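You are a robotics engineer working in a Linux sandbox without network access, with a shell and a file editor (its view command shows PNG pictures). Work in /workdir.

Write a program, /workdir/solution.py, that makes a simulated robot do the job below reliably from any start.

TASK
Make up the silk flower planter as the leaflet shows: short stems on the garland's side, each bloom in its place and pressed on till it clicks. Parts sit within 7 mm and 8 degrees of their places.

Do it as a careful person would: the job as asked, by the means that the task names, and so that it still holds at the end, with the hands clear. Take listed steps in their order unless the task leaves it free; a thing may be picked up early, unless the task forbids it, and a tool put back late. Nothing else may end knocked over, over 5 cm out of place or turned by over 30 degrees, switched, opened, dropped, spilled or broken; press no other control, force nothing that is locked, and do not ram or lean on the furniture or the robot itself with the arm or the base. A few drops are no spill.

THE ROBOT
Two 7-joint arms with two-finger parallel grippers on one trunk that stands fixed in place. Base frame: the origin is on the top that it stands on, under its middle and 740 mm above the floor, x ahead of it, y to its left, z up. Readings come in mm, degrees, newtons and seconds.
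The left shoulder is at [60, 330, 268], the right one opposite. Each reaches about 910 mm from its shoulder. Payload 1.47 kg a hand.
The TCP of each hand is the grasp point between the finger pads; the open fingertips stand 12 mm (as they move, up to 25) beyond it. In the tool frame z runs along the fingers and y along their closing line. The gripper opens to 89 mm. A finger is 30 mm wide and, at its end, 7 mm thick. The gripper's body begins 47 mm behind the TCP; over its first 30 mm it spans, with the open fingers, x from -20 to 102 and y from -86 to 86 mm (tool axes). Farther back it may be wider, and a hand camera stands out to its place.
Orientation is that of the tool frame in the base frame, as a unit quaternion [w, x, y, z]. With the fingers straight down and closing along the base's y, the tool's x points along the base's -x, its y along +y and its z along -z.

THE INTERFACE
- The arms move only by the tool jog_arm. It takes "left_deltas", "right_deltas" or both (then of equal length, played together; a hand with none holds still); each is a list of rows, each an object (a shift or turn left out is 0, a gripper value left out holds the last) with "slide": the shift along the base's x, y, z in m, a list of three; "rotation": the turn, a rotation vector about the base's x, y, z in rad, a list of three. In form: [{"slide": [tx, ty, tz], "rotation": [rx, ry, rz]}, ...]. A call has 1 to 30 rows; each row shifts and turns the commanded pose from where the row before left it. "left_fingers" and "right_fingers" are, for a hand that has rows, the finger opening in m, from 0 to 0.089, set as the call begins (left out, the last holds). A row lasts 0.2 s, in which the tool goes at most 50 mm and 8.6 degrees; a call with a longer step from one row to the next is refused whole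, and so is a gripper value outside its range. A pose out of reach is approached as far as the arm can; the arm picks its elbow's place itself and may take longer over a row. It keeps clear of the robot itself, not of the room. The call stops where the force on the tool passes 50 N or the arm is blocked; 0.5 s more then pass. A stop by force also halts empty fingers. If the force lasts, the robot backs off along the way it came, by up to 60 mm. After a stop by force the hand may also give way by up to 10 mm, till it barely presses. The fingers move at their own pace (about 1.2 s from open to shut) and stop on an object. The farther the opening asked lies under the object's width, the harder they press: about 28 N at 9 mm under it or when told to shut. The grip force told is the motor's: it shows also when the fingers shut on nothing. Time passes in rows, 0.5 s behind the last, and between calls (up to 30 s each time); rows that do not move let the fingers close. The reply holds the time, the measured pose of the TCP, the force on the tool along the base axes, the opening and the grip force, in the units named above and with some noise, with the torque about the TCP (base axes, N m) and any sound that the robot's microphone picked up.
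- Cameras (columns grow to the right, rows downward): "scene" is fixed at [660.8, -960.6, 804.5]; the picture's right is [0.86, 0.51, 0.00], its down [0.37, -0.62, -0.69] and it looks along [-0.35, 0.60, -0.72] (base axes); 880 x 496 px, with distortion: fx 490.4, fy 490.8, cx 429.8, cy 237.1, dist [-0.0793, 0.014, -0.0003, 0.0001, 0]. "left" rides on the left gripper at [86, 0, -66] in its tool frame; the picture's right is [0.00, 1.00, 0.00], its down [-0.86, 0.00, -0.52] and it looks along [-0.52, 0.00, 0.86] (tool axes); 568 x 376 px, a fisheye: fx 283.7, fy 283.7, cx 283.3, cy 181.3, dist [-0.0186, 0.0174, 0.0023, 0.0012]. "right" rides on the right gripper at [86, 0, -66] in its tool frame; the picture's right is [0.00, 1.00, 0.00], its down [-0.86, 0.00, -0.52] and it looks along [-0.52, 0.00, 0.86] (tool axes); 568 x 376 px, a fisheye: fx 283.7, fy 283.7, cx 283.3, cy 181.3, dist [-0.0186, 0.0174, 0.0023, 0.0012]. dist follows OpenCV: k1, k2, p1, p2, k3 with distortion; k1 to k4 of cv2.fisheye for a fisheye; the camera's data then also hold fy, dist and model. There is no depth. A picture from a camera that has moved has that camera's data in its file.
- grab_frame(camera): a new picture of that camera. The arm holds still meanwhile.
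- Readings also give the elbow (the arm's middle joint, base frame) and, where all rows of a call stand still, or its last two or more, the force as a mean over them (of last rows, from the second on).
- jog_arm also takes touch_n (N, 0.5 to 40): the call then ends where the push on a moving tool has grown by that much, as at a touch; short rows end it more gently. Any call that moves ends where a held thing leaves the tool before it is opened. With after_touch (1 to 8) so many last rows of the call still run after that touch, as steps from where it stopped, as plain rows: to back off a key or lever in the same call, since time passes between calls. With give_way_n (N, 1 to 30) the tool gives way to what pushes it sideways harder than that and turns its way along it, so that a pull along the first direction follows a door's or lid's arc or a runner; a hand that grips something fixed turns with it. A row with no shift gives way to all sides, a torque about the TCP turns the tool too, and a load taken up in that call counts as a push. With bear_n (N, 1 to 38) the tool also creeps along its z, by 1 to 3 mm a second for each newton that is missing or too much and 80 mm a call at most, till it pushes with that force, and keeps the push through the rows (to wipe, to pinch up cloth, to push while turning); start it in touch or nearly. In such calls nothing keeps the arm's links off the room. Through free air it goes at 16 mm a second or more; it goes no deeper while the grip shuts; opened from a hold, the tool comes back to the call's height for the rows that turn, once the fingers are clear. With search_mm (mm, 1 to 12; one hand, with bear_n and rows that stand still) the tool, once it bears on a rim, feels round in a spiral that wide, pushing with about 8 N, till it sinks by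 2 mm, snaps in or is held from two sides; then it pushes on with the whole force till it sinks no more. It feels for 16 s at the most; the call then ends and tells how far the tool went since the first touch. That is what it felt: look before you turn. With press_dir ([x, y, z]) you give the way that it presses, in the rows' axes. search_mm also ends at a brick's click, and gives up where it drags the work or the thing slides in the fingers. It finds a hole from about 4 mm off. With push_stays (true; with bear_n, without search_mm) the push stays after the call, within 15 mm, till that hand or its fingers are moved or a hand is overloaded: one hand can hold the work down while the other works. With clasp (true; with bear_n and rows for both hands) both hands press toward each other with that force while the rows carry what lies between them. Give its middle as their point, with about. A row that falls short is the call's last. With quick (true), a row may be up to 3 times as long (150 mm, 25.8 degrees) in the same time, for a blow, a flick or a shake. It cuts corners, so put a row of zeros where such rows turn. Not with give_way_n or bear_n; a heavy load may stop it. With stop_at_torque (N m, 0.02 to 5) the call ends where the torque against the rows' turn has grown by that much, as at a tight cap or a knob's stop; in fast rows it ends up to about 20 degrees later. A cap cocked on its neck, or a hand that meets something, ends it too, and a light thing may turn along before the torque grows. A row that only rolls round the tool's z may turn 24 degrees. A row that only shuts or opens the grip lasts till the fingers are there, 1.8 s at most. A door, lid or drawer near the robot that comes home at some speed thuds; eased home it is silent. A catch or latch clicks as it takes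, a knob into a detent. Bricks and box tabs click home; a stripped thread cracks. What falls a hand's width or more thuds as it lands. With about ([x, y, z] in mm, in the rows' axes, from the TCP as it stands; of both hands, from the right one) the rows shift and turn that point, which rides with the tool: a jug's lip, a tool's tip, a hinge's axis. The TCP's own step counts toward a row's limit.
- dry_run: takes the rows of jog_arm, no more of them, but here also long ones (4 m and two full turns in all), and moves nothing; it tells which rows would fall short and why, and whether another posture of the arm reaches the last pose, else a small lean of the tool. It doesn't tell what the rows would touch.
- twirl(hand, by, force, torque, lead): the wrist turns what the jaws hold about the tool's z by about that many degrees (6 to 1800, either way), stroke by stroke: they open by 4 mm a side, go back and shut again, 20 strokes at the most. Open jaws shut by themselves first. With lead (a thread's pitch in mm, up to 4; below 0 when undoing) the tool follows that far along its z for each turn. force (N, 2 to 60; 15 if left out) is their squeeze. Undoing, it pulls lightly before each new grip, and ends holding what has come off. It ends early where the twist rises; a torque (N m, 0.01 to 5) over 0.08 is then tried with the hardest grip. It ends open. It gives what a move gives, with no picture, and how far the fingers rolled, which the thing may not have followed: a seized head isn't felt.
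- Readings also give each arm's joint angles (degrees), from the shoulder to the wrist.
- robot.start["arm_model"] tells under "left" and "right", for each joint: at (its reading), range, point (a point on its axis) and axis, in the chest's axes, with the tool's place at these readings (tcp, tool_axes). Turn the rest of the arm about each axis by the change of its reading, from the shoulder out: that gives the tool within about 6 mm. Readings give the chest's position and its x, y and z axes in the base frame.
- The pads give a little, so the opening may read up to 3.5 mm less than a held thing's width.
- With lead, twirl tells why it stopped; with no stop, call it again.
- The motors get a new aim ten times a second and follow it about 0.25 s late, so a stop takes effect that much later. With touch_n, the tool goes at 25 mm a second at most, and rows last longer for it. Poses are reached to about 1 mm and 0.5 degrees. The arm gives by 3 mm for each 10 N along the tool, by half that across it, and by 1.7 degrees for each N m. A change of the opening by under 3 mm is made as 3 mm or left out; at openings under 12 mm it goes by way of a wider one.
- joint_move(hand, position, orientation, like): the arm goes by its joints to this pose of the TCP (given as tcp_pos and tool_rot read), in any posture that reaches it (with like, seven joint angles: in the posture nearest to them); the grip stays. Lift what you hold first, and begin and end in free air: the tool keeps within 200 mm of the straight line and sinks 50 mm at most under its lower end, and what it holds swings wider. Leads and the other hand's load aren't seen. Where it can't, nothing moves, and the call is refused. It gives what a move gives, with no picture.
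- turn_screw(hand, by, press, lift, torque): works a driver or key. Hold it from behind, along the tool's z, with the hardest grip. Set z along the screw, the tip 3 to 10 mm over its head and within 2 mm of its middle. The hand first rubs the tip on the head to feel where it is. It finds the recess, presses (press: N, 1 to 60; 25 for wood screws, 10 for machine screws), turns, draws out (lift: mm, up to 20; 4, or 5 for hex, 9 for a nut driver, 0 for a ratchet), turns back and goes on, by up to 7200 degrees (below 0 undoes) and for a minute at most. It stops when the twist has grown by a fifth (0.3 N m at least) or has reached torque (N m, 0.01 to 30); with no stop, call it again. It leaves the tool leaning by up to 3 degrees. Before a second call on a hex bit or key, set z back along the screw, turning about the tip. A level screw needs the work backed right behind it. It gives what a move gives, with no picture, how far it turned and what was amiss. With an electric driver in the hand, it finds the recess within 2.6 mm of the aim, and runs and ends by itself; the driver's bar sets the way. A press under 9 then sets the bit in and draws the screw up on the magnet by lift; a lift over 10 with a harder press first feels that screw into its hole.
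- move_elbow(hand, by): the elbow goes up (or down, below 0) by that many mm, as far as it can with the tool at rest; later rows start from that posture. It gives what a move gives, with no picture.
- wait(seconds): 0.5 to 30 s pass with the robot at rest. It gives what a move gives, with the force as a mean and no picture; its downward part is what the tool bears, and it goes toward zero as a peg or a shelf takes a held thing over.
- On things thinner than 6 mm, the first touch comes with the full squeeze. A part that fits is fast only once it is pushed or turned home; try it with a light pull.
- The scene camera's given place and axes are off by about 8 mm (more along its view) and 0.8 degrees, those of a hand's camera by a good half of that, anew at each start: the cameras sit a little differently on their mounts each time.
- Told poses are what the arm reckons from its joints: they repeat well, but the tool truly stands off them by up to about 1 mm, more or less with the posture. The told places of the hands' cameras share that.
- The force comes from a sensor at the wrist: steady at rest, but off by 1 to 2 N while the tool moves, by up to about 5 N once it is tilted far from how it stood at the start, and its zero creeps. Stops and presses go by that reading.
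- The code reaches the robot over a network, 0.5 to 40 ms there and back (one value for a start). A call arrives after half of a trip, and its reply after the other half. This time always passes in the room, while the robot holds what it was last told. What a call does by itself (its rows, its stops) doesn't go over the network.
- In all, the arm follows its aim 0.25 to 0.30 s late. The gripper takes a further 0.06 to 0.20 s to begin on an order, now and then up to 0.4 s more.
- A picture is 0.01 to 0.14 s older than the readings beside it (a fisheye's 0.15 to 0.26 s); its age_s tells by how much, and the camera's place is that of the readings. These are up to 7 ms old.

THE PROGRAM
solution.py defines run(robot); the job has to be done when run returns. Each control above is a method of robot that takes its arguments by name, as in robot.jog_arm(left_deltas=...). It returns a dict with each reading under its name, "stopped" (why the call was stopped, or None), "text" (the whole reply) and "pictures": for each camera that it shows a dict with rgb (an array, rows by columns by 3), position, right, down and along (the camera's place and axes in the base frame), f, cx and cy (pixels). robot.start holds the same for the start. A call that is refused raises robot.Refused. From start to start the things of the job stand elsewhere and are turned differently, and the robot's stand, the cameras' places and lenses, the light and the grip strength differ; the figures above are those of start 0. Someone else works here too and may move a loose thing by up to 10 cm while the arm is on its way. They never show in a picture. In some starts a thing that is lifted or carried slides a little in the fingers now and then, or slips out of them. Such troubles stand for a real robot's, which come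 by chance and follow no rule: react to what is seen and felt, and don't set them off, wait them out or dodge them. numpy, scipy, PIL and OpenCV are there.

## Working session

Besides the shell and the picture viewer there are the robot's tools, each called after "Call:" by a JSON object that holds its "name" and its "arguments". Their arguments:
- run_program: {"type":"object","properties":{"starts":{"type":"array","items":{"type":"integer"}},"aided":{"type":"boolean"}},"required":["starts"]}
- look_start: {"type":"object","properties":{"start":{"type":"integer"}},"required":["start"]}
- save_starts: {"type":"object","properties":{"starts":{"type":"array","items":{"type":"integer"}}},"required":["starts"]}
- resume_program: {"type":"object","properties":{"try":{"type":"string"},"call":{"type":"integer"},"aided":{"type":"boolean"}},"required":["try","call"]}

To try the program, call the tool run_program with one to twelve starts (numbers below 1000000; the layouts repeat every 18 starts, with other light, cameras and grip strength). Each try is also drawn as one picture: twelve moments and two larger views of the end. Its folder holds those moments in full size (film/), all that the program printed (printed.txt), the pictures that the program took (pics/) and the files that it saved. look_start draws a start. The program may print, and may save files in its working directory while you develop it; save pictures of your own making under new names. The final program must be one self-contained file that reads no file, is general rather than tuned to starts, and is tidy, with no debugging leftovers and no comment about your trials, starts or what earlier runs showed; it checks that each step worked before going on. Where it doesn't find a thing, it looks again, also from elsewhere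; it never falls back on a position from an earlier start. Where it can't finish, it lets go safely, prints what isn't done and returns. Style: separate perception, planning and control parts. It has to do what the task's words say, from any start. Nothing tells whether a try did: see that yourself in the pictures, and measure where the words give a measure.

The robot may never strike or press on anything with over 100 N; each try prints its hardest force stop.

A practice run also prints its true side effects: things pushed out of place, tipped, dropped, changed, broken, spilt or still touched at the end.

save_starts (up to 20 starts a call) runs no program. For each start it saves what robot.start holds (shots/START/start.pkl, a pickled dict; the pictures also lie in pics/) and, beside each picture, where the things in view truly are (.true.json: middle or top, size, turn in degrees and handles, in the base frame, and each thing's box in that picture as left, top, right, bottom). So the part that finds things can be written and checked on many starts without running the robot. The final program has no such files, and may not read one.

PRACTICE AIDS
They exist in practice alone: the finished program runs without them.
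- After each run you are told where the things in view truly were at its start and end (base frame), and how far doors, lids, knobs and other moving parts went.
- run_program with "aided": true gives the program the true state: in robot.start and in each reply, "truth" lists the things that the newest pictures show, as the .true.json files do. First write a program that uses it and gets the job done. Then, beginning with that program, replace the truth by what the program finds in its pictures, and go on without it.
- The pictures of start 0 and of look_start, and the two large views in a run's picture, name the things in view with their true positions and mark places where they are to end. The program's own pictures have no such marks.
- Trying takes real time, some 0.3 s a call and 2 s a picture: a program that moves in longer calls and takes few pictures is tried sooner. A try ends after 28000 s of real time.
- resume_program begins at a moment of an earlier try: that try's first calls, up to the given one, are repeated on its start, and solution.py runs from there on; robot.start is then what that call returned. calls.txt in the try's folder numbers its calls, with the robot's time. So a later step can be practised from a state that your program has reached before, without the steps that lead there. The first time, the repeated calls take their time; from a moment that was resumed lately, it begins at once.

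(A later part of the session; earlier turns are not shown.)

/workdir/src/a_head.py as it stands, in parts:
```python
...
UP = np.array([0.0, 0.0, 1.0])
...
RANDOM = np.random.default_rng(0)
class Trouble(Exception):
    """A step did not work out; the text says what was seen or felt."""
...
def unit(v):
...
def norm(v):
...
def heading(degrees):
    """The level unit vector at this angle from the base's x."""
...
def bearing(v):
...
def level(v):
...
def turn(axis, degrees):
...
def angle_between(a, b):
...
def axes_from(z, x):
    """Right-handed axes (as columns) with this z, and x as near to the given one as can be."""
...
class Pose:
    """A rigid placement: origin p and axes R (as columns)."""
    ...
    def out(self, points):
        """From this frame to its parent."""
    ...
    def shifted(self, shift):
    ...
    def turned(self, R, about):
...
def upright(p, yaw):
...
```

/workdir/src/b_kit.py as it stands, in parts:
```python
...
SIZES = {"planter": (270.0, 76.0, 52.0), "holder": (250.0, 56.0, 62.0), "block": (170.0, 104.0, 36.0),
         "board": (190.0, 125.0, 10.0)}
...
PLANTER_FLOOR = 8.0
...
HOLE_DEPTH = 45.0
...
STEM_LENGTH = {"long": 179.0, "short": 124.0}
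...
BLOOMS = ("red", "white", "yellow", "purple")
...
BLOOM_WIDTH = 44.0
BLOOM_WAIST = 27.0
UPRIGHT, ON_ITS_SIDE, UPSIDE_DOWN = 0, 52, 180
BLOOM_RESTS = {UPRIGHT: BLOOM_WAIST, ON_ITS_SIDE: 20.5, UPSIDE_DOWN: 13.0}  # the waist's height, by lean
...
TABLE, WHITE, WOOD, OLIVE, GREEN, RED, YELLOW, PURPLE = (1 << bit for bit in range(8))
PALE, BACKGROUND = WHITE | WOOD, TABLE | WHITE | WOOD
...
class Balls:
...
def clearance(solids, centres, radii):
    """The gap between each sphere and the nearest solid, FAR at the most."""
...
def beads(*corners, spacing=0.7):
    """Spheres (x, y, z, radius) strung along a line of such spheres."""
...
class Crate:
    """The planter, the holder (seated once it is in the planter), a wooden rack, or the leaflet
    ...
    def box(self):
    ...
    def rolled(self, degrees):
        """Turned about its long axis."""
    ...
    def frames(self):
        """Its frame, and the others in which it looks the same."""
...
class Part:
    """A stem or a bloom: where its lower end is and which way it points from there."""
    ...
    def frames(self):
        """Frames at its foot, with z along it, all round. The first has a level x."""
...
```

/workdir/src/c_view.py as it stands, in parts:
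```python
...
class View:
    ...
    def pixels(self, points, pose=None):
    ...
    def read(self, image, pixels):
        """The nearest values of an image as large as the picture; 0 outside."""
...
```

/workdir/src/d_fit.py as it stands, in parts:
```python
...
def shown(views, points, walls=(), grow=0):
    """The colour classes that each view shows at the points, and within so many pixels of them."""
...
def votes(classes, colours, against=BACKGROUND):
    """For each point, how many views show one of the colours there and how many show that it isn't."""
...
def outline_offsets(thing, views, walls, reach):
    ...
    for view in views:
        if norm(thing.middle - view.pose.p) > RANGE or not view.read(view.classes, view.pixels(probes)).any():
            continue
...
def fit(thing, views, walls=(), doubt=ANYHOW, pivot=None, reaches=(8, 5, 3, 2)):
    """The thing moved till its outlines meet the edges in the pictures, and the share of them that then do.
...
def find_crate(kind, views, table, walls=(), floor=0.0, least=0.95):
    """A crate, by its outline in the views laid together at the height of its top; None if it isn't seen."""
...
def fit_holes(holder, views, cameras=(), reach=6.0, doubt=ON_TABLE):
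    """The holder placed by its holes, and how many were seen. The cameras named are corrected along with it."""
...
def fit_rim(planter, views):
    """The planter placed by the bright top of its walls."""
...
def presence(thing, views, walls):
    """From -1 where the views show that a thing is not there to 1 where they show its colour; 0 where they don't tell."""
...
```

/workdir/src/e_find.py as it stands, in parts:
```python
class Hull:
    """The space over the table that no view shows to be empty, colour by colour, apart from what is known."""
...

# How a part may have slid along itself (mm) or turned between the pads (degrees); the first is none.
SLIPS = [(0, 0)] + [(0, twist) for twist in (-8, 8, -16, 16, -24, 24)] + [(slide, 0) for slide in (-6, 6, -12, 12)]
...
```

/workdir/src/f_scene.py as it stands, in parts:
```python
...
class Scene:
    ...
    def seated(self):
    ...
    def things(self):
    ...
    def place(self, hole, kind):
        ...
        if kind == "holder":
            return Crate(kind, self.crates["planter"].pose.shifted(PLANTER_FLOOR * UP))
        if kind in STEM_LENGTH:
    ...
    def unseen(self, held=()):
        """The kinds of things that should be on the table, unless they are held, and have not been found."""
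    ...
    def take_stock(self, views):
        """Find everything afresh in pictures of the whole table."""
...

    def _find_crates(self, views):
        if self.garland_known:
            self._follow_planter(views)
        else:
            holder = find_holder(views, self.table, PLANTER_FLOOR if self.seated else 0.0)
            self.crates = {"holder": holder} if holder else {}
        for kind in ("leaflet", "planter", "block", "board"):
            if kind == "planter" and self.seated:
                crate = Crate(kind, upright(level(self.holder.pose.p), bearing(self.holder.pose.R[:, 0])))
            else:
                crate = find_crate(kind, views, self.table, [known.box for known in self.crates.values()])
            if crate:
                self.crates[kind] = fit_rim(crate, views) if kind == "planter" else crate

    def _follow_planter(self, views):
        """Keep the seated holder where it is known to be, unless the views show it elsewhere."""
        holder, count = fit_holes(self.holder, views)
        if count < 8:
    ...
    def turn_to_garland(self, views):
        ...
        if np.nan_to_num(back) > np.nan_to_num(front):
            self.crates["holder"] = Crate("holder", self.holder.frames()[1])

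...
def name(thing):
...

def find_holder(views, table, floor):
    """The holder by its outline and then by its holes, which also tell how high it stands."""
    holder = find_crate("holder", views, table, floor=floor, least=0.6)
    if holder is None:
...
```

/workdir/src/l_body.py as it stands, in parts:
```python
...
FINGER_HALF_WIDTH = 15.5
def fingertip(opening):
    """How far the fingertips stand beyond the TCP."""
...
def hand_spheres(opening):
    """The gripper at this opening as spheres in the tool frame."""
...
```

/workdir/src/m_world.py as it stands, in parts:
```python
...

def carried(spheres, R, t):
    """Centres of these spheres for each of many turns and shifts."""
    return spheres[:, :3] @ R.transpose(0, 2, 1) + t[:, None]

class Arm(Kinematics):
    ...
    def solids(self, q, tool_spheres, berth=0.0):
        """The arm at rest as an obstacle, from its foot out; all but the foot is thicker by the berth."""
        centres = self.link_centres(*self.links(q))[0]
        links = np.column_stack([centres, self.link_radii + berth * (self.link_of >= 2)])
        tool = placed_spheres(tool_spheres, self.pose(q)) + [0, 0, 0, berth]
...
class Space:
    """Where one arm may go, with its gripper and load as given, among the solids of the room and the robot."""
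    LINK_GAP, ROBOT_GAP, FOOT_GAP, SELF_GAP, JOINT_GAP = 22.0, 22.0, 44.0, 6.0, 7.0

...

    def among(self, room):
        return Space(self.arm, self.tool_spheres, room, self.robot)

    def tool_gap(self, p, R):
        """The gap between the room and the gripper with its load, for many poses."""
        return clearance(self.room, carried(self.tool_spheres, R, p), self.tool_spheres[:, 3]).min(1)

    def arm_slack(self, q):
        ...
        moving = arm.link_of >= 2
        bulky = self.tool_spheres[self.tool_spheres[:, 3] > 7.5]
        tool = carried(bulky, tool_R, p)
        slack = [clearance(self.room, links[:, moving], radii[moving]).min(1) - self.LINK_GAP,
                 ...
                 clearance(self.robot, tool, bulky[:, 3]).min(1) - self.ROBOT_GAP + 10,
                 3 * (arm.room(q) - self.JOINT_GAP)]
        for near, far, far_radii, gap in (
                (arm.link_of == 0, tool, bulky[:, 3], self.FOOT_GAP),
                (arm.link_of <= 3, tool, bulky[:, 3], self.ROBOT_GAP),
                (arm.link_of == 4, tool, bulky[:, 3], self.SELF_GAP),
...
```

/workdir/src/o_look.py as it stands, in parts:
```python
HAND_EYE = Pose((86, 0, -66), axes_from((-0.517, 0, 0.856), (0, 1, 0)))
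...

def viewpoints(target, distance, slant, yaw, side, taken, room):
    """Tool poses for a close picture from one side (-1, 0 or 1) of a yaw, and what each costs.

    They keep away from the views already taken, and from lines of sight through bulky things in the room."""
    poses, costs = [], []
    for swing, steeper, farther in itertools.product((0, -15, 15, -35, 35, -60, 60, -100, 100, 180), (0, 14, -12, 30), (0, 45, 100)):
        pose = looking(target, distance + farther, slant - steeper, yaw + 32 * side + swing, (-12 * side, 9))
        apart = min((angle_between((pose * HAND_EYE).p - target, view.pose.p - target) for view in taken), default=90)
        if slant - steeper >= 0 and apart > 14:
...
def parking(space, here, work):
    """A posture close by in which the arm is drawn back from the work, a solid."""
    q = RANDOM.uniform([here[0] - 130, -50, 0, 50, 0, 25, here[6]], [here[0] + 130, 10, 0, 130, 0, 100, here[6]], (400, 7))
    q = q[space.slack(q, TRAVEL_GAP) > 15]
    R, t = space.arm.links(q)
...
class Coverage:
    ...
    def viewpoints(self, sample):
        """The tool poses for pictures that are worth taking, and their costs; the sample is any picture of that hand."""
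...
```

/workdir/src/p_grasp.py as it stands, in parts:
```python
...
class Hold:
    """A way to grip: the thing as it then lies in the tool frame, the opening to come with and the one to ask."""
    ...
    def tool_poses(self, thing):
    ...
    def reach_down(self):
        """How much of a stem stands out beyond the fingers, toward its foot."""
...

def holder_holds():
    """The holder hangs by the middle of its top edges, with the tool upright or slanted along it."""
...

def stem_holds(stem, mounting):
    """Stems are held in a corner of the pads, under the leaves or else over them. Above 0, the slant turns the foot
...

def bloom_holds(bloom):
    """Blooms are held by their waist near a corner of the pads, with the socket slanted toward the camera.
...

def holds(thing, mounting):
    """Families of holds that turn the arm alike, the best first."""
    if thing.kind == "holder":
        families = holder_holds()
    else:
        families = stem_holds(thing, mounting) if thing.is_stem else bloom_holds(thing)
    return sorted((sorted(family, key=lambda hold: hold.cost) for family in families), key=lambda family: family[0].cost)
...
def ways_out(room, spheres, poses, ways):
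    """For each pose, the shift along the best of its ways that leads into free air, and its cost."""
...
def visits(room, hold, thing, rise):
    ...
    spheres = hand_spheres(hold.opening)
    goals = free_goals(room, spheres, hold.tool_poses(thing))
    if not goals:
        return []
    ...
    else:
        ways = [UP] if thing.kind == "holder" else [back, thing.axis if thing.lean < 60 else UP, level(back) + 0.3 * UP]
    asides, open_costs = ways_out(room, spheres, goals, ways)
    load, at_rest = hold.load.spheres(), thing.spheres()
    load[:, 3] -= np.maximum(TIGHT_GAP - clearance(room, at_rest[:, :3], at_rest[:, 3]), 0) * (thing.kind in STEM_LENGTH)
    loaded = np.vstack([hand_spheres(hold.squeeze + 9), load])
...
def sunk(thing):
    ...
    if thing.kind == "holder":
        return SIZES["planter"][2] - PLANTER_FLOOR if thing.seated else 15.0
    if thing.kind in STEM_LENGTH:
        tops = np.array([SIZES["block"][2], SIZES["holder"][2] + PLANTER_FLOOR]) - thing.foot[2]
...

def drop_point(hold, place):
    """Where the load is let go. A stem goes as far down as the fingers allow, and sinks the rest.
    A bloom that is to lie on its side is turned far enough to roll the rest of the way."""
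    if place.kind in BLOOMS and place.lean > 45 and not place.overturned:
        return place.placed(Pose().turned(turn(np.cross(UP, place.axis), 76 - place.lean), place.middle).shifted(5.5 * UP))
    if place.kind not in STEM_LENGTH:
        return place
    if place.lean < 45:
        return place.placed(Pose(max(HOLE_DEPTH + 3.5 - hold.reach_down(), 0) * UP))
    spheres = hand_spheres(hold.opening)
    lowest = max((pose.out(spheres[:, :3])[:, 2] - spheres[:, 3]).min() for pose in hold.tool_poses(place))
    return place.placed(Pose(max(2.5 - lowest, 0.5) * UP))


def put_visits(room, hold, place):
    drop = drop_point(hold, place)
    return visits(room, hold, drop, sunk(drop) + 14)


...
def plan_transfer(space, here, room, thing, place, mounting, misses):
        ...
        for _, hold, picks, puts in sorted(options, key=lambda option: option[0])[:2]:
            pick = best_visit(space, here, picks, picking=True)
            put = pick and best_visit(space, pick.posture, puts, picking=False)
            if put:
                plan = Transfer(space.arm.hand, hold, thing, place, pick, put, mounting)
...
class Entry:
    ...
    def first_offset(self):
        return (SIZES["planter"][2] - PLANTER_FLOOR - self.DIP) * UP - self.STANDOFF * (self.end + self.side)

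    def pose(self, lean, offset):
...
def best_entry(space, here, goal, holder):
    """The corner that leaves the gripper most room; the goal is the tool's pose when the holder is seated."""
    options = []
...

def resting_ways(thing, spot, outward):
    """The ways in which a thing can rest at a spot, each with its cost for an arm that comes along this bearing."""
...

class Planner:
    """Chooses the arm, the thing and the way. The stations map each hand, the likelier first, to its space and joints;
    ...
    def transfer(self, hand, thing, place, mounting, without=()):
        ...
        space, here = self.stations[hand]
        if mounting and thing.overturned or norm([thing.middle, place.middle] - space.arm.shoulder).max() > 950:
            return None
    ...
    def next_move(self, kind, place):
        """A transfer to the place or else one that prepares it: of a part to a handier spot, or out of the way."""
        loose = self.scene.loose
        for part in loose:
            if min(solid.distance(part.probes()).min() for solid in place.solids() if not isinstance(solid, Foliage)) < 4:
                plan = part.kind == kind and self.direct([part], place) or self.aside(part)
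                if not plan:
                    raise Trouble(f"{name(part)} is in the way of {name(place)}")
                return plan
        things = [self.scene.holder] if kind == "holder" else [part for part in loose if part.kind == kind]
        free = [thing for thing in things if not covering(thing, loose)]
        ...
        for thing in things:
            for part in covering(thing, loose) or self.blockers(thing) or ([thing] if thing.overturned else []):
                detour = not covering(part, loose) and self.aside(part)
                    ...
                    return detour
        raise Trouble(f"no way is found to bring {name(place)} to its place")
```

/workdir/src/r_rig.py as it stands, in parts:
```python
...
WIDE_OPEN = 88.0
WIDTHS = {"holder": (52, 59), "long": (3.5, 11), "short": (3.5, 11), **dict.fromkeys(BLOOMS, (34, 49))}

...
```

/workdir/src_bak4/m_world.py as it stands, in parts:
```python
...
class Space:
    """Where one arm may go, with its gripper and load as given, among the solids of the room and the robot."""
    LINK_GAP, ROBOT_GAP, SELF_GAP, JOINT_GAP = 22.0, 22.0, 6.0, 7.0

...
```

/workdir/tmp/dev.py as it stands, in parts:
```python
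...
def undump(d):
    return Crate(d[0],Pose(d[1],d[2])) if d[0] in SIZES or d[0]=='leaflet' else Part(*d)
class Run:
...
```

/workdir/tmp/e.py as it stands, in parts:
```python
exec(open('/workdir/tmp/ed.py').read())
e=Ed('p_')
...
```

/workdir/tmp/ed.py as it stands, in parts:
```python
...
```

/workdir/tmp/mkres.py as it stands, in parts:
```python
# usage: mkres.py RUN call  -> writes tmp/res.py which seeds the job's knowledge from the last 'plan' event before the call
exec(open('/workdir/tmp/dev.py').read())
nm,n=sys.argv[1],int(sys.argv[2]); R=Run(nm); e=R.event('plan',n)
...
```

```bash
cd /workdir && cat > tmp/e1.py <<'E'
exec(open('/workdir/tmp/ed.py').read())
e=Ed('e_')
e.rep('''# How a part may have slid''','''def study_holder(holder, views, walls=()):
    """The holder on whichever side it lies, which its outline and its holes tell; and the share of that outline."""
    options = []
    for roll in (0, 90, 180, 270):
        seen, share = fit(holder.rolled(roll), views, walls, reaches=(6, 4, 2))
        sights = [view.pose.p - seen.middle for view in views]
        facing = sum(norm(sight) < 500 and angle_between(sight, seen.pose.R[:, 2]) < 56 for sight in sights)
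        placed, count = fit_holes(seen, views, doubt=(2, 2, 2, 1, 1, 1))
        options.append((share + 0.3 * (count - 1.5 * facing) / (4 * facing + 2) + 0.03 * (roll == 0), placed, share))
    return max(options, key=lambda option: option[0])[1:]


def tumbled_holder(views, table):
    """The holder however it lies, sought along the space that shows its colour; None if it isn't seen."""
    points = kept = Hull(views, table, [], []).points(OLIVE)
    for radius in (150, 80, 55, 45):
        if len(kept) < 4000:
            return None
        middle = np.median(kept, 0)
        line = np.linalg.svd(kept - middle, full_matrices=False)[2][0]
        kept = points[(norm(np.cross(points - middle, line)) < radius) & (norm(points - middle) < 170)]
    rough = Crate("holder", Pose(kept.mean(0), axes_from(UP - line * line[2], line)) * Pose(-SIZES["holder"][2] / 2 * UP))
    fits = [fit(rough.rolled(roll), views, reaches=(18, 11, 6, 3)) for roll in range(0, 180, 20)]
    holder, share = study_holder(max(fits, key=lambda found: found[1])[0], views)
    return holder if share > 0.25 else None


def find_holder(views, table, floor):
    """The holder, which is expected to stand on a floor of this height. Its holes tell whether it does."""
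    holder, count = find_crate("holder", views, table, floor=floor, least=0.6), 0
    if holder:
        holder, count = fit_holes(holder, views, reach=14, doubt=(10, 10, 10, 2, 2, 5))
    if count < 8 or holder.lean > 3 or abs(holder.pose.p[2] - floor) > 4:
        holder = tumbled_holder(views, table) or holder
    if holder is None:
        return None
    for height in (0.0, PLANTER_FLOOR):
        standing = Crate("holder", upright(level(holder.pose.p) + height * UP, bearing(holder.pose.R[:, 0])), height > 0)
        if abs(holder.pose.p[2] - height) < 4 and holder.lean < 3:
            if not standing.seated or presence(planter_round(standing), views, [standing.box]) > 0:
                return fit_holes(standing, views)[0]
    return replace(holder, seated=False)


def planter_round(holder):
    return Crate("planter", upright(level(holder.pose.p), bearing(holder.pose.R[:, 0])))


# How a part may have slid''')
e=Ed('f_')
e.between('''

def find_holder(''',None,'')
e.s=e.s.rstrip('\n')+'\n\n\n'; e.save()
e.rep('''            return Crate(kind, self.crates["planter"].pose.shifted(PLANTER_FLOOR * UP))''','''            return Crate(kind, self.crates["planter"].pose.shifted(PLANTER_FLOOR * UP), seated=True)''')
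e.between('''    def _find_crates(self, views):''','''    def _follow_planter(''','''    def _find_crates(self, views):
        """A crate that is too much hidden to be found is kept where it was, as long as its colour shows there."""
        former = self.crates
        if self.garland_known:
            self._follow_planter(views)
        else:
            holder = find_holder(views, self.table, PLANTER_FLOOR if self.seated else 0.0)
            self.crates = {"holder": holder} if holder else {}
        for kind in ("leaflet", "planter", "block", "board"):
            walls = [known.box for known in self.crates.values()]
            crate = planter_round(self.holder) if kind == "planter" and self.seated else find_crate(kind, views, self.table, walls)
            if kind in former and (crate is None or norm(crate.middle - former[kind].middle) > 150):
                crate = former[kind] if presence(former[kind], views, walls) > 0 else crate
            if crate:
                self.crates[kind] = fit_rim(crate, views) if kind == "planter" else crate

''')
e.rep('''        if thing.kind == "holder":
            seen, count = fit_holes(thing, views, reach=12, doubt=(10, 10, 3, 1, 1, 5))
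            sure = count >= 3
''','''        if thing.kind == "holder" and thing.lean < 3:
            seen, count = fit_holes(thing, views, reach=12, doubt=(10, 10, 3, 1, 1, 5))
            sure = count >= 3
        elif thing.kind == "holder":
            seen, share = study_holder(thing, views, walls)
            sure = share > 0.25
''')
e.rep('''            self.crates["holder"] = Crate("holder", self.holder.frames()[1])''','''            self.crates["holder"] = replace(self.holder, pose=self.holder.frames()[1])''')
e=Ed('tmp/dev.py')
e.rep('''    return Crate(d[0],Pose(d[1],d[2])) if''','''    return Crate(d[0],Pose(d[1],d[2]),bool(d[3] if len(d)>3 else d[0]=='holder' and abs(d[1][2]-8)<4)) if''')
E
python3 tmp/e1.py; cat > tmp/q.py <<'E'
exec(open('/workdir/tmp/dev.py').read())
R=Run('025_start40')
for n in (119,193,352,544):
    e=R.event('stock',n); V=R.views(e['views']); t=time.time()
    h=find_holder(V,R.table,0.0); print(n,len(V),h.middle,h.lean,bearing(h.pose.R[:,0]),h.pose.R[2],fit(h,V)[1],fit_holes(h,V)[1],time.time()-t)
sc=R.scene(R.event('stock',49)); sc.take_stock(V); print([(t.kind,t.middle.round()) for t in sc.things()], sc.unseen())
V.sort(key=lambda v:norm(v.pixels(h.middle)-v.centre))
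mont([zoom(v,[h,sc.crates['planter']],h.middle,220,2) for v in V[:6]],3)
E
python3 tmp/q.py
```

```text
119 10 [363.52 249.77  78.86] 64.62539339215873 -122.48280007992997 [ 0.1  -0.9   0.43] 0.9217557251908397 17 1.0507960319519043
193 17 [363.5  249.75  78.83] 64.55112771840669 -122.45192607110464 [ 0.1  -0.9   0.43] 0.9196185286103542 18 1.415163278579712
352 17 [363.63 250.37  78.77] 64.67752446195165 -122.50446167332805 [ 0.09 -0.9   0.43] 0.9374130737134909 21 1.4311940670013428
544 10 [363.63 250.57  78.21] 64.4401407154869 -122.52991960249143 [ 0.09 -0.9   0.43] 0.9304703476482618 20 0.9886684417724609
[('holder', array([364., 251.,  78.])), ('leaflet', array([522.,  32., 132.])), ('planter', array([350., 265.,  26.])), ('block', array([533., 434.,  18.])), ('board', array([165.,  67.,   5.])), ('long', array([339., 487.,  16.])), ('long', array([781., 340.,   9.])), ('short', array([604., 311.,  17.])), ('short', array([486., 524.,  16.])), ('short', array([204., 342.,  16.])), ('long', array([710., 433.,  16.])), ('red', array([175., 180.,  28.])), ('red', array([102., 141.,  29.])), ('white', array([ 90., -46.,  28.])), ('yellow', array([168.,  12.,  37.])), ('yellow', array([295.,  24.,  28.])), ('purple', array([237., -38.,  28.]))] []
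```

View /workdir/tmp/a.png

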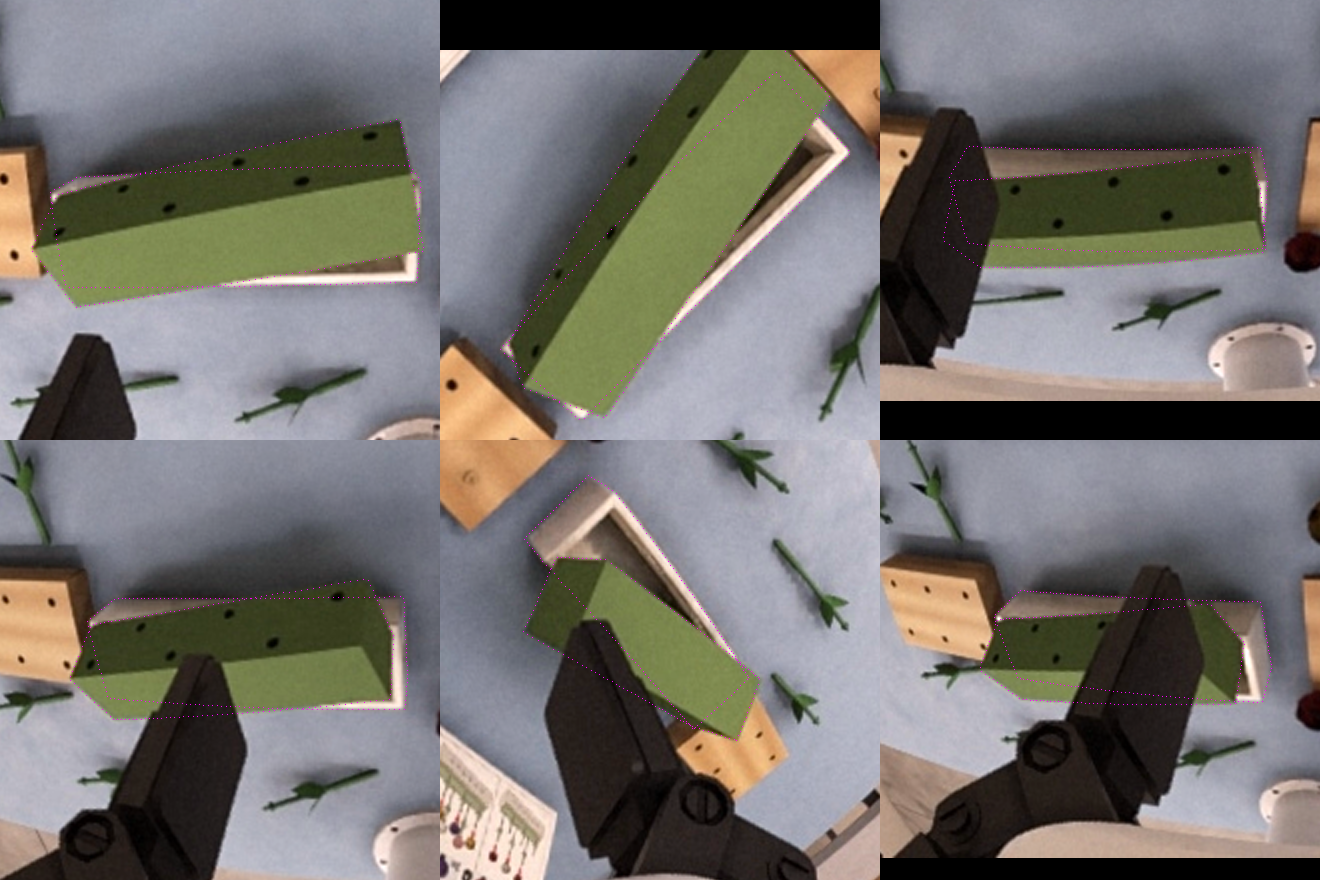

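```bash
cd /workdir && cat > tmp/e1.py <<'E'
exec(open('/workdir/tmp/ed.py').read())
e=Ed('m_')
e.rep('''

def carried(''','''# Where the controller lets no gripper go: round the arms' feet and the foot of the camera's pole.
KEEP_OUT = [Balls(np.vstack([beads((77, y, 53, 73), (77, y, 74, 73)), beads((55, y, 56, 73), (55, y, 200, 73), spacing=0.4)]))
            for y in (-330, 330)] + [Balls(np.array([(-12, 0, 35, 68)]))]
GRIPPER_RIM = np.flatnonzero(np.abs(hand_spheres(0)[:, 3] - 4) > 3)


def carried(''')
e.rep('''all but the foot is thicker by the berth."""''','''beyond the shoulder it is thicker by the berth."""''')
e.rep('''berth * (self.link_of >= 2)])''','''berth * np.minimum(self.link_of / 2, 1)])''')
e.rep('''    LINK_GAP, ROBOT_GAP, FOOT_GAP, SELF_GAP, JOINT_GAP = 22.0, 22.0, 44.0, 6.0, 7.0''','''    LINK_GAP, ROBOT_GAP, SELF_GAP, JOINT_GAP = 22.0, 22.0, 6.0, 7.0''')
e.rep('''    def among(self, room):
        return Space(self.arm, self.tool_spheres, room, self.robot)
''','''    def among(self, room):
        return Space(self.arm, self.tool_spheres, room, self.robot)

    def opened(self, opening):
        return Space(self.arm, hand_spheres(opening), self.room, self.robot)
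''')
e.rep('''        bulky = self.tool_spheres[self.tool_spheres[:, 3] > 7.5]
''','''        bulky, rim = self.tool_spheres[self.tool_spheres[:, 3] > 7.5], self.tool_spheres[GRIPPER_RIM]
''')
e.rep('''                 3 * (arm.room(q)''','''                 clearance(KEEP_OUT, carried(rim, tool_R, p), rim[:, 3]).min(1) - 4,
                 3 * (arm.room(q)''')
e.rep('''                (arm.link_of == 0, tool, bulky[:, 3], self.FOOT_GAP),
''','')
e=Ed('o_')
e.rep('''def viewpoints(target, distance, slant, yaw, side, taken, room):''','''def viewpoints(target, distance, slant, yaw, side, taken, room, line):''')
e.rep('''    They keep away from the views already taken, and from lines of sight through bulky things in the room."""
    poses, costs = [], []
''','''    They keep away from lines of sight through bulky things in the room, and from the views already taken:
    round the line, if the target runs along one."""
    poses, costs, across = [], [], np.eye(3) - np.outer(line, line)
''')
e.rep('''angle_between((pose * HAND_EYE).p - target, view.pose.p - target) for view in taken), default=90)''',
 '''angle_between(*([(pose * HAND_EYE).p, view.pose.p] - target) @ across) for view in taken), default=90)''')
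e.rep('''    q = RANDOM.uniform([here[0] - 130, -50, 0, 50, 0, 25, here[6]], [here[0] + 130, 10, 0, 130, 0, 100, here[6]], (400, 7))
''','''    roll = np.clip(here[6], -150, 150)
    q = RANDOM.uniform([here[0] - 130, -50, 0, 50, 0, 25, roll], [here[0] + 130, 10, 0, 130, 0, 100, roll], (400, 7))
''')
e=Ed('p_')
e.between('def holder_holds():','def stem_holds(','''def holder_holds(holder, mounting):
    """The holder hangs by the middle of its upper edges, with the tool upright or slanted along it.

    To be mounted, it must be held by its top."""
    families = []
    rolls = [roll for roll in ((0,) if mounting else (0, 90, -90, 180)) if abs(abs(roll) - holder.lean) < 70]
    for roll, slant in itertools.product(rolls, (0, -13, 13, -25, 25)):
        width, height = np.roll(SIZES["holder"][1:], roll // 90)
        axes = turn((0, 1, 0), slant + 180)
        corner = np.array([-FINGER_HALF_WIDTH * np.sign(axes[0, 2] * abs(slant)), 0, fingertip(width)])
        families.append([])
        for depth, play in itertools.product((24, 13.5), (20, 12)):
            top = Pose(corner * [0.3, 1, 1] + (depth + 0.7 * corner[0] * axes[0, 2]) * axes[:, 2], axes)
            load = Crate("holder", top * Pose(-(height + SIZES["holder"][2]) / 2 * UP)).rolled(roll)
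            families[-1].append(Hold(load, width + play, width - 10, abs(slant) + 20 - play + 2.5 * (24 - depth)))
    return families


''')
e.between('def bloom_holds(bloom):','def holds(','''def bloom_holds(bloom, mounting):
    """Blooms are held by their waist near a corner of the pads, with the socket slanted toward the camera.

    One that is upside down is best held from far aside, so that it can be laid on its side. One that lies in a corner
    may have to be taken askew, between its face and its socket."""
    families, leans = [], [(slant, 0) for slant in (30, 37, 22, 44, 12)]
    if bloom.overturned:
        leans = [] if mounting else [(slant, 0) for slant in (-141, 116, -146, 165, 145, -165)]
    elif not mounting:
        leans += [(slant, 0) for slant in (60, -15, 80, -40)]
        leans += list(itertools.product((15, 40, -20), (-50, 50))) * bool(bloom.lean > 25)
    for number, (slant, skew) in enumerate(leans):
        axis = turn((0, 1, 0), slant) @ turn((1, 0, 0), skew) @ -UP
        families.append([])
        for inset, opening in itertools.product((11, 7), (62, 53)):
            point = np.array([(inset - FINGER_HALF_WIDTH) * np.sign(slant), 0, fingertip(BLOOM_WIDTH) - inset])
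            cost = 5 * number + abs(skew) + 3 * (11 - inset) + 1.5 * (62 - opening)
            families[-1].append(Hold(Part(bloom.kind, point - BLOOM_WAIST * axis, axis), opening, 33, cost))
    return families


''')
e.rep('''    if thing.kind == "holder":
        families = holder_holds()
    else:
        families = stem_holds(thing, mounting) if thing.is_stem else bloom_holds(thing)
''','''    families = (holder_holds if thing.kind == "holder" else stem_holds if thing.is_stem else bloom_holds)(thing, mounting)
''')
e.rep('''    goals = free_goals(room, spheres, hold.tool_poses(thing))
''','''    goals = free_goals(room + KEEP_OUT, spheres, hold.tool_poses(thing))
''')
e.rep('''    else:
        ways = [UP] if thing.kind == "holder" else [back, thing.axis if thing.lean < 60 else UP, level(back) + 0.3 * UP]
    asides, open_costs = ways_out(room, spheres, goals, ways)
''','''    elif thing.kind in BLOOMS:
        ways = [back, thing.axis if thing.lean < 60 else UP, level(back) + 0.3 * UP]
    else:
        ways = [[UP - goal.R[2, 1] * goal.R[:, 1] for goal in goals]]
    asides, open_costs = ways_out(room + KEEP_OUT, spheres, goals, ways)
''')
e.rep('''        return SIZES["planter"][2] - PLANTER_FLOOR if thing.seated else 15.0
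''','''        return max(SIZES["planter"][2] - thing.box.bounds[0][2], 15.0)
''')
e.between('def drop_point(hold, place):','def put_visits(','''def drop_point(hold, place):
    """Where the load is let go. What goes into something goes as far down as the fingers allow, and sinks the rest.
    What is to come to rest on another side is turned far enough to tip the rest of the way."""
    if place.kind in BLOOMS:
        if place.lean < 45 or place.overturned:
            return place
        return place.placed(Pose().turned(turn(np.cross(UP, place.axis), 76 - place.lean), place.middle).shifted(5.5 * UP))
    if place.kind in STEM_LENGTH and place.lean < 45:
        return place.placed(Pose(max(HOLE_DEPTH + 3.5 - hold.reach_down(), 0) * UP))
    if place.kind == "holder" and abs(place.pose.R[2] @ hold.load.pose.R[2]) < 0.5:
        corners, along = place.box.corners(), place.pose.R[:, 0]
        return place.placed(Pose().turned(turn(along, 31), corners[np.argmin(corners @ (np.cross(UP, along) + UP))]))
    spheres, floor = hand_spheres(hold.opening), SIZES["planter"][2] if place.kind == "holder" and place.seated else 0.0
    lowest = max((pose.out(spheres[:, :3])[:, 2] - spheres[:, 3]).min() for pose in hold.tool_poses(place))
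    return place.placed(Pose(max(floor + 2.5 - lowest, 0.5) * UP))


''')
e.rep('''            pick = best_visit(space, here, picks, picking=True)
            put = pick and best_visit(space, pick.posture, puts, picking=False)
''','''            pick = best_visit(space.opened(hold.opening), here, picks, picking=True)
            put = pick and best_visit(space.opened(hold.opening), pick.posture, puts, picking=False)
''')
e.rep('''        return (SIZES["planter"][2] - PLANTER_FLOOR - self.DIP) * UP''','''        return (SIZES["planter"][2] - self.corner[2] - self.DIP) * UP''')
e.rep('''the goal is the tool's pose when the holder is seated."""''','''the goal is the tool's pose when the holder is where it is let go."""''')
e.between('def resting_ways(','class Planner:','''def resting_leans(thing):
    """How a thing may be set down, the best first: an overturned one is righted in steps, or else moved as it is."""
    if thing.kind == "holder":
        return [90 * (thing.lean > 135)]
    if thing.is_stem:
        return [90]
    return [ON_ITS_SIDE, UPSIDE_DOWN] if thing.overturned else [UPRIGHT] + [ON_ITS_SIDE] * bool(thing.lean > 25)


def resting_ways(kind, lean, spot, outward):
    """The ways in which a thing can rest at a spot, each with its cost for an arm that comes along this bearing."""
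    ways = []
    for yaw in range(-180, 180, 45):
        if kind == "holder":
            crate = Crate(kind, upright(spot, outward + yaw)).rolled(lean)
            ways.append((RANDOM.uniform(0, 20), crate.placed(Pose(-crate.box.bounds[0][2] * UP))))
        elif kind in STEM_LENGTH:
            axis = unit(heading(outward + 180 + yaw) + 18 / (STEM_LENGTH[kind] - 42) * UP)
            ways.append((0.2 * max(abs(yaw) - 60, 0), Part(kind, spot - level(axis) * STEM_LENGTH[kind] / 2 + 3 * UP, axis)))
        elif lean == ON_ITS_SIDE or not yaw:
            axis = turn(heading(outward + 90 + yaw), lean) @ UP
            ways.append((RANDOM.uniform(0, 20) + 0.1 * abs(yaw), Part(kind, spot + BLOOM_RESTS[lean] * UP - BLOOM_WAIST * axis, axis)))
    return ways


def resting_places(scene, thing, shoulder):
    """Places on bare table at which a thing could be set down, the handiest for an arm first."""
    spots = scene.table.points(45.0).reshape(-1, 3)
    spots = spots[scene.table.holds(spots, 110) & (np.abs(norm(spots - level(shoulder)) - 440) < 230) & (spots[:, 0] > 100)]
    room, places = scene.room([thing]) + scene.fixtures, []
    spots = spots[clearance(room, spots + 15 * UP, 0.0) > 40]
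    costs = (0.1 * np.abs(norm(spots - level(shoulder)) - 470) + 0.08 * norm(spots - thing.middle)
             - 0.3 * clearance(room, spots + 15 * UP, 70.0))
    for lean, count in zip(resting_leans(thing), (8, 4)):
        options = [(cost + more, place) for cost, spot in zip(costs, spots)
                   for more, place in resting_ways(thing.kind, lean, spot, bearing(spot - shoulder))]
        chosen = []
        for _, place in sorted(options, key=lambda option: option[0]):
            spheres = place.spheres()
            if clearance(room, spheres[:, :3], spheres[:, 3]).min() > 28 and all(norm(place.middle - seen.middle) > 40 for seen in chosen):
                bare, pale = votes(shown(scene.views, level(spheres[:, :3]), scene.walls()), TABLE, PALE)
                chosen += [place] * bool((bare > pale).mean() > 0.9)
                if len(chosen) == count:
                    break
        places += chosen
    return places


''')
e.rep('''        if mounting and thing.overturned or norm(''','''        if norm(''')
e.rep('''        """A transfer to the place or else one that prepares it: of a part to a handier spot, or out of the way."""''',
'''        """A transfer to the place or else one that prepares it: of a part to a handier spot, or out of the way.

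        None if there is none."""''')
e.rep('''                plan = part.kind == kind and self.direct([part], place) or self.aside(part)
                if not plan:
                    raise Trouble(f"{name(part)} is in the way of {name(place)}")
                return plan
''','''                return part.kind == kind and self.direct([part], place) or self.aside(part)
''')
e.rep('''covering(thing, loose) or self.blockers(thing) or ([thing] if thing.overturned else []):''','''covering(thing, loose) or self.blockers(thing) + [thing]:''')
e.rep('''        raise Trouble(f"no way is found to bring {name(place)} to its place")
''','''        return None
''')
e=Ed('r_')
e.rep('"holder": (52, 59)','"holder": (53.5, 65)')
e.rep('dict.fromkeys(BLOOMS, (34, 49))','dict.fromkeys(BLOOMS, (34.5, 49))')
E
python3 tmp/e1.py; grep -h "picked.*\(red\|white\|yellow\|purple\)" runs/02[1-5]*/log.txt | grep -o "w [0-9.]*$" | sort | uniq -c | awk '{printf "%s:%s ",$3,$1}'; echo; grep -h "picked.*holder" runs/02[1-5]*/log.txt | grep -o "w [0-9.]*$" | sort | uniq -c | awk '{printf "%s:%s ",$3,$1}'
```

```text
42.8:9 42.9:7 43.1:4 43.2:13 43.3:3 43.5:6 43.6:12 43.7:5 43.9:15 44.0:16 44.1:13 44.3:1 44.4:11 44.5:5 44.7:1 44.8:3 44.9:2 45.2:1 
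55.9:10 56.0:11 56.1:4 56.2:1 
```

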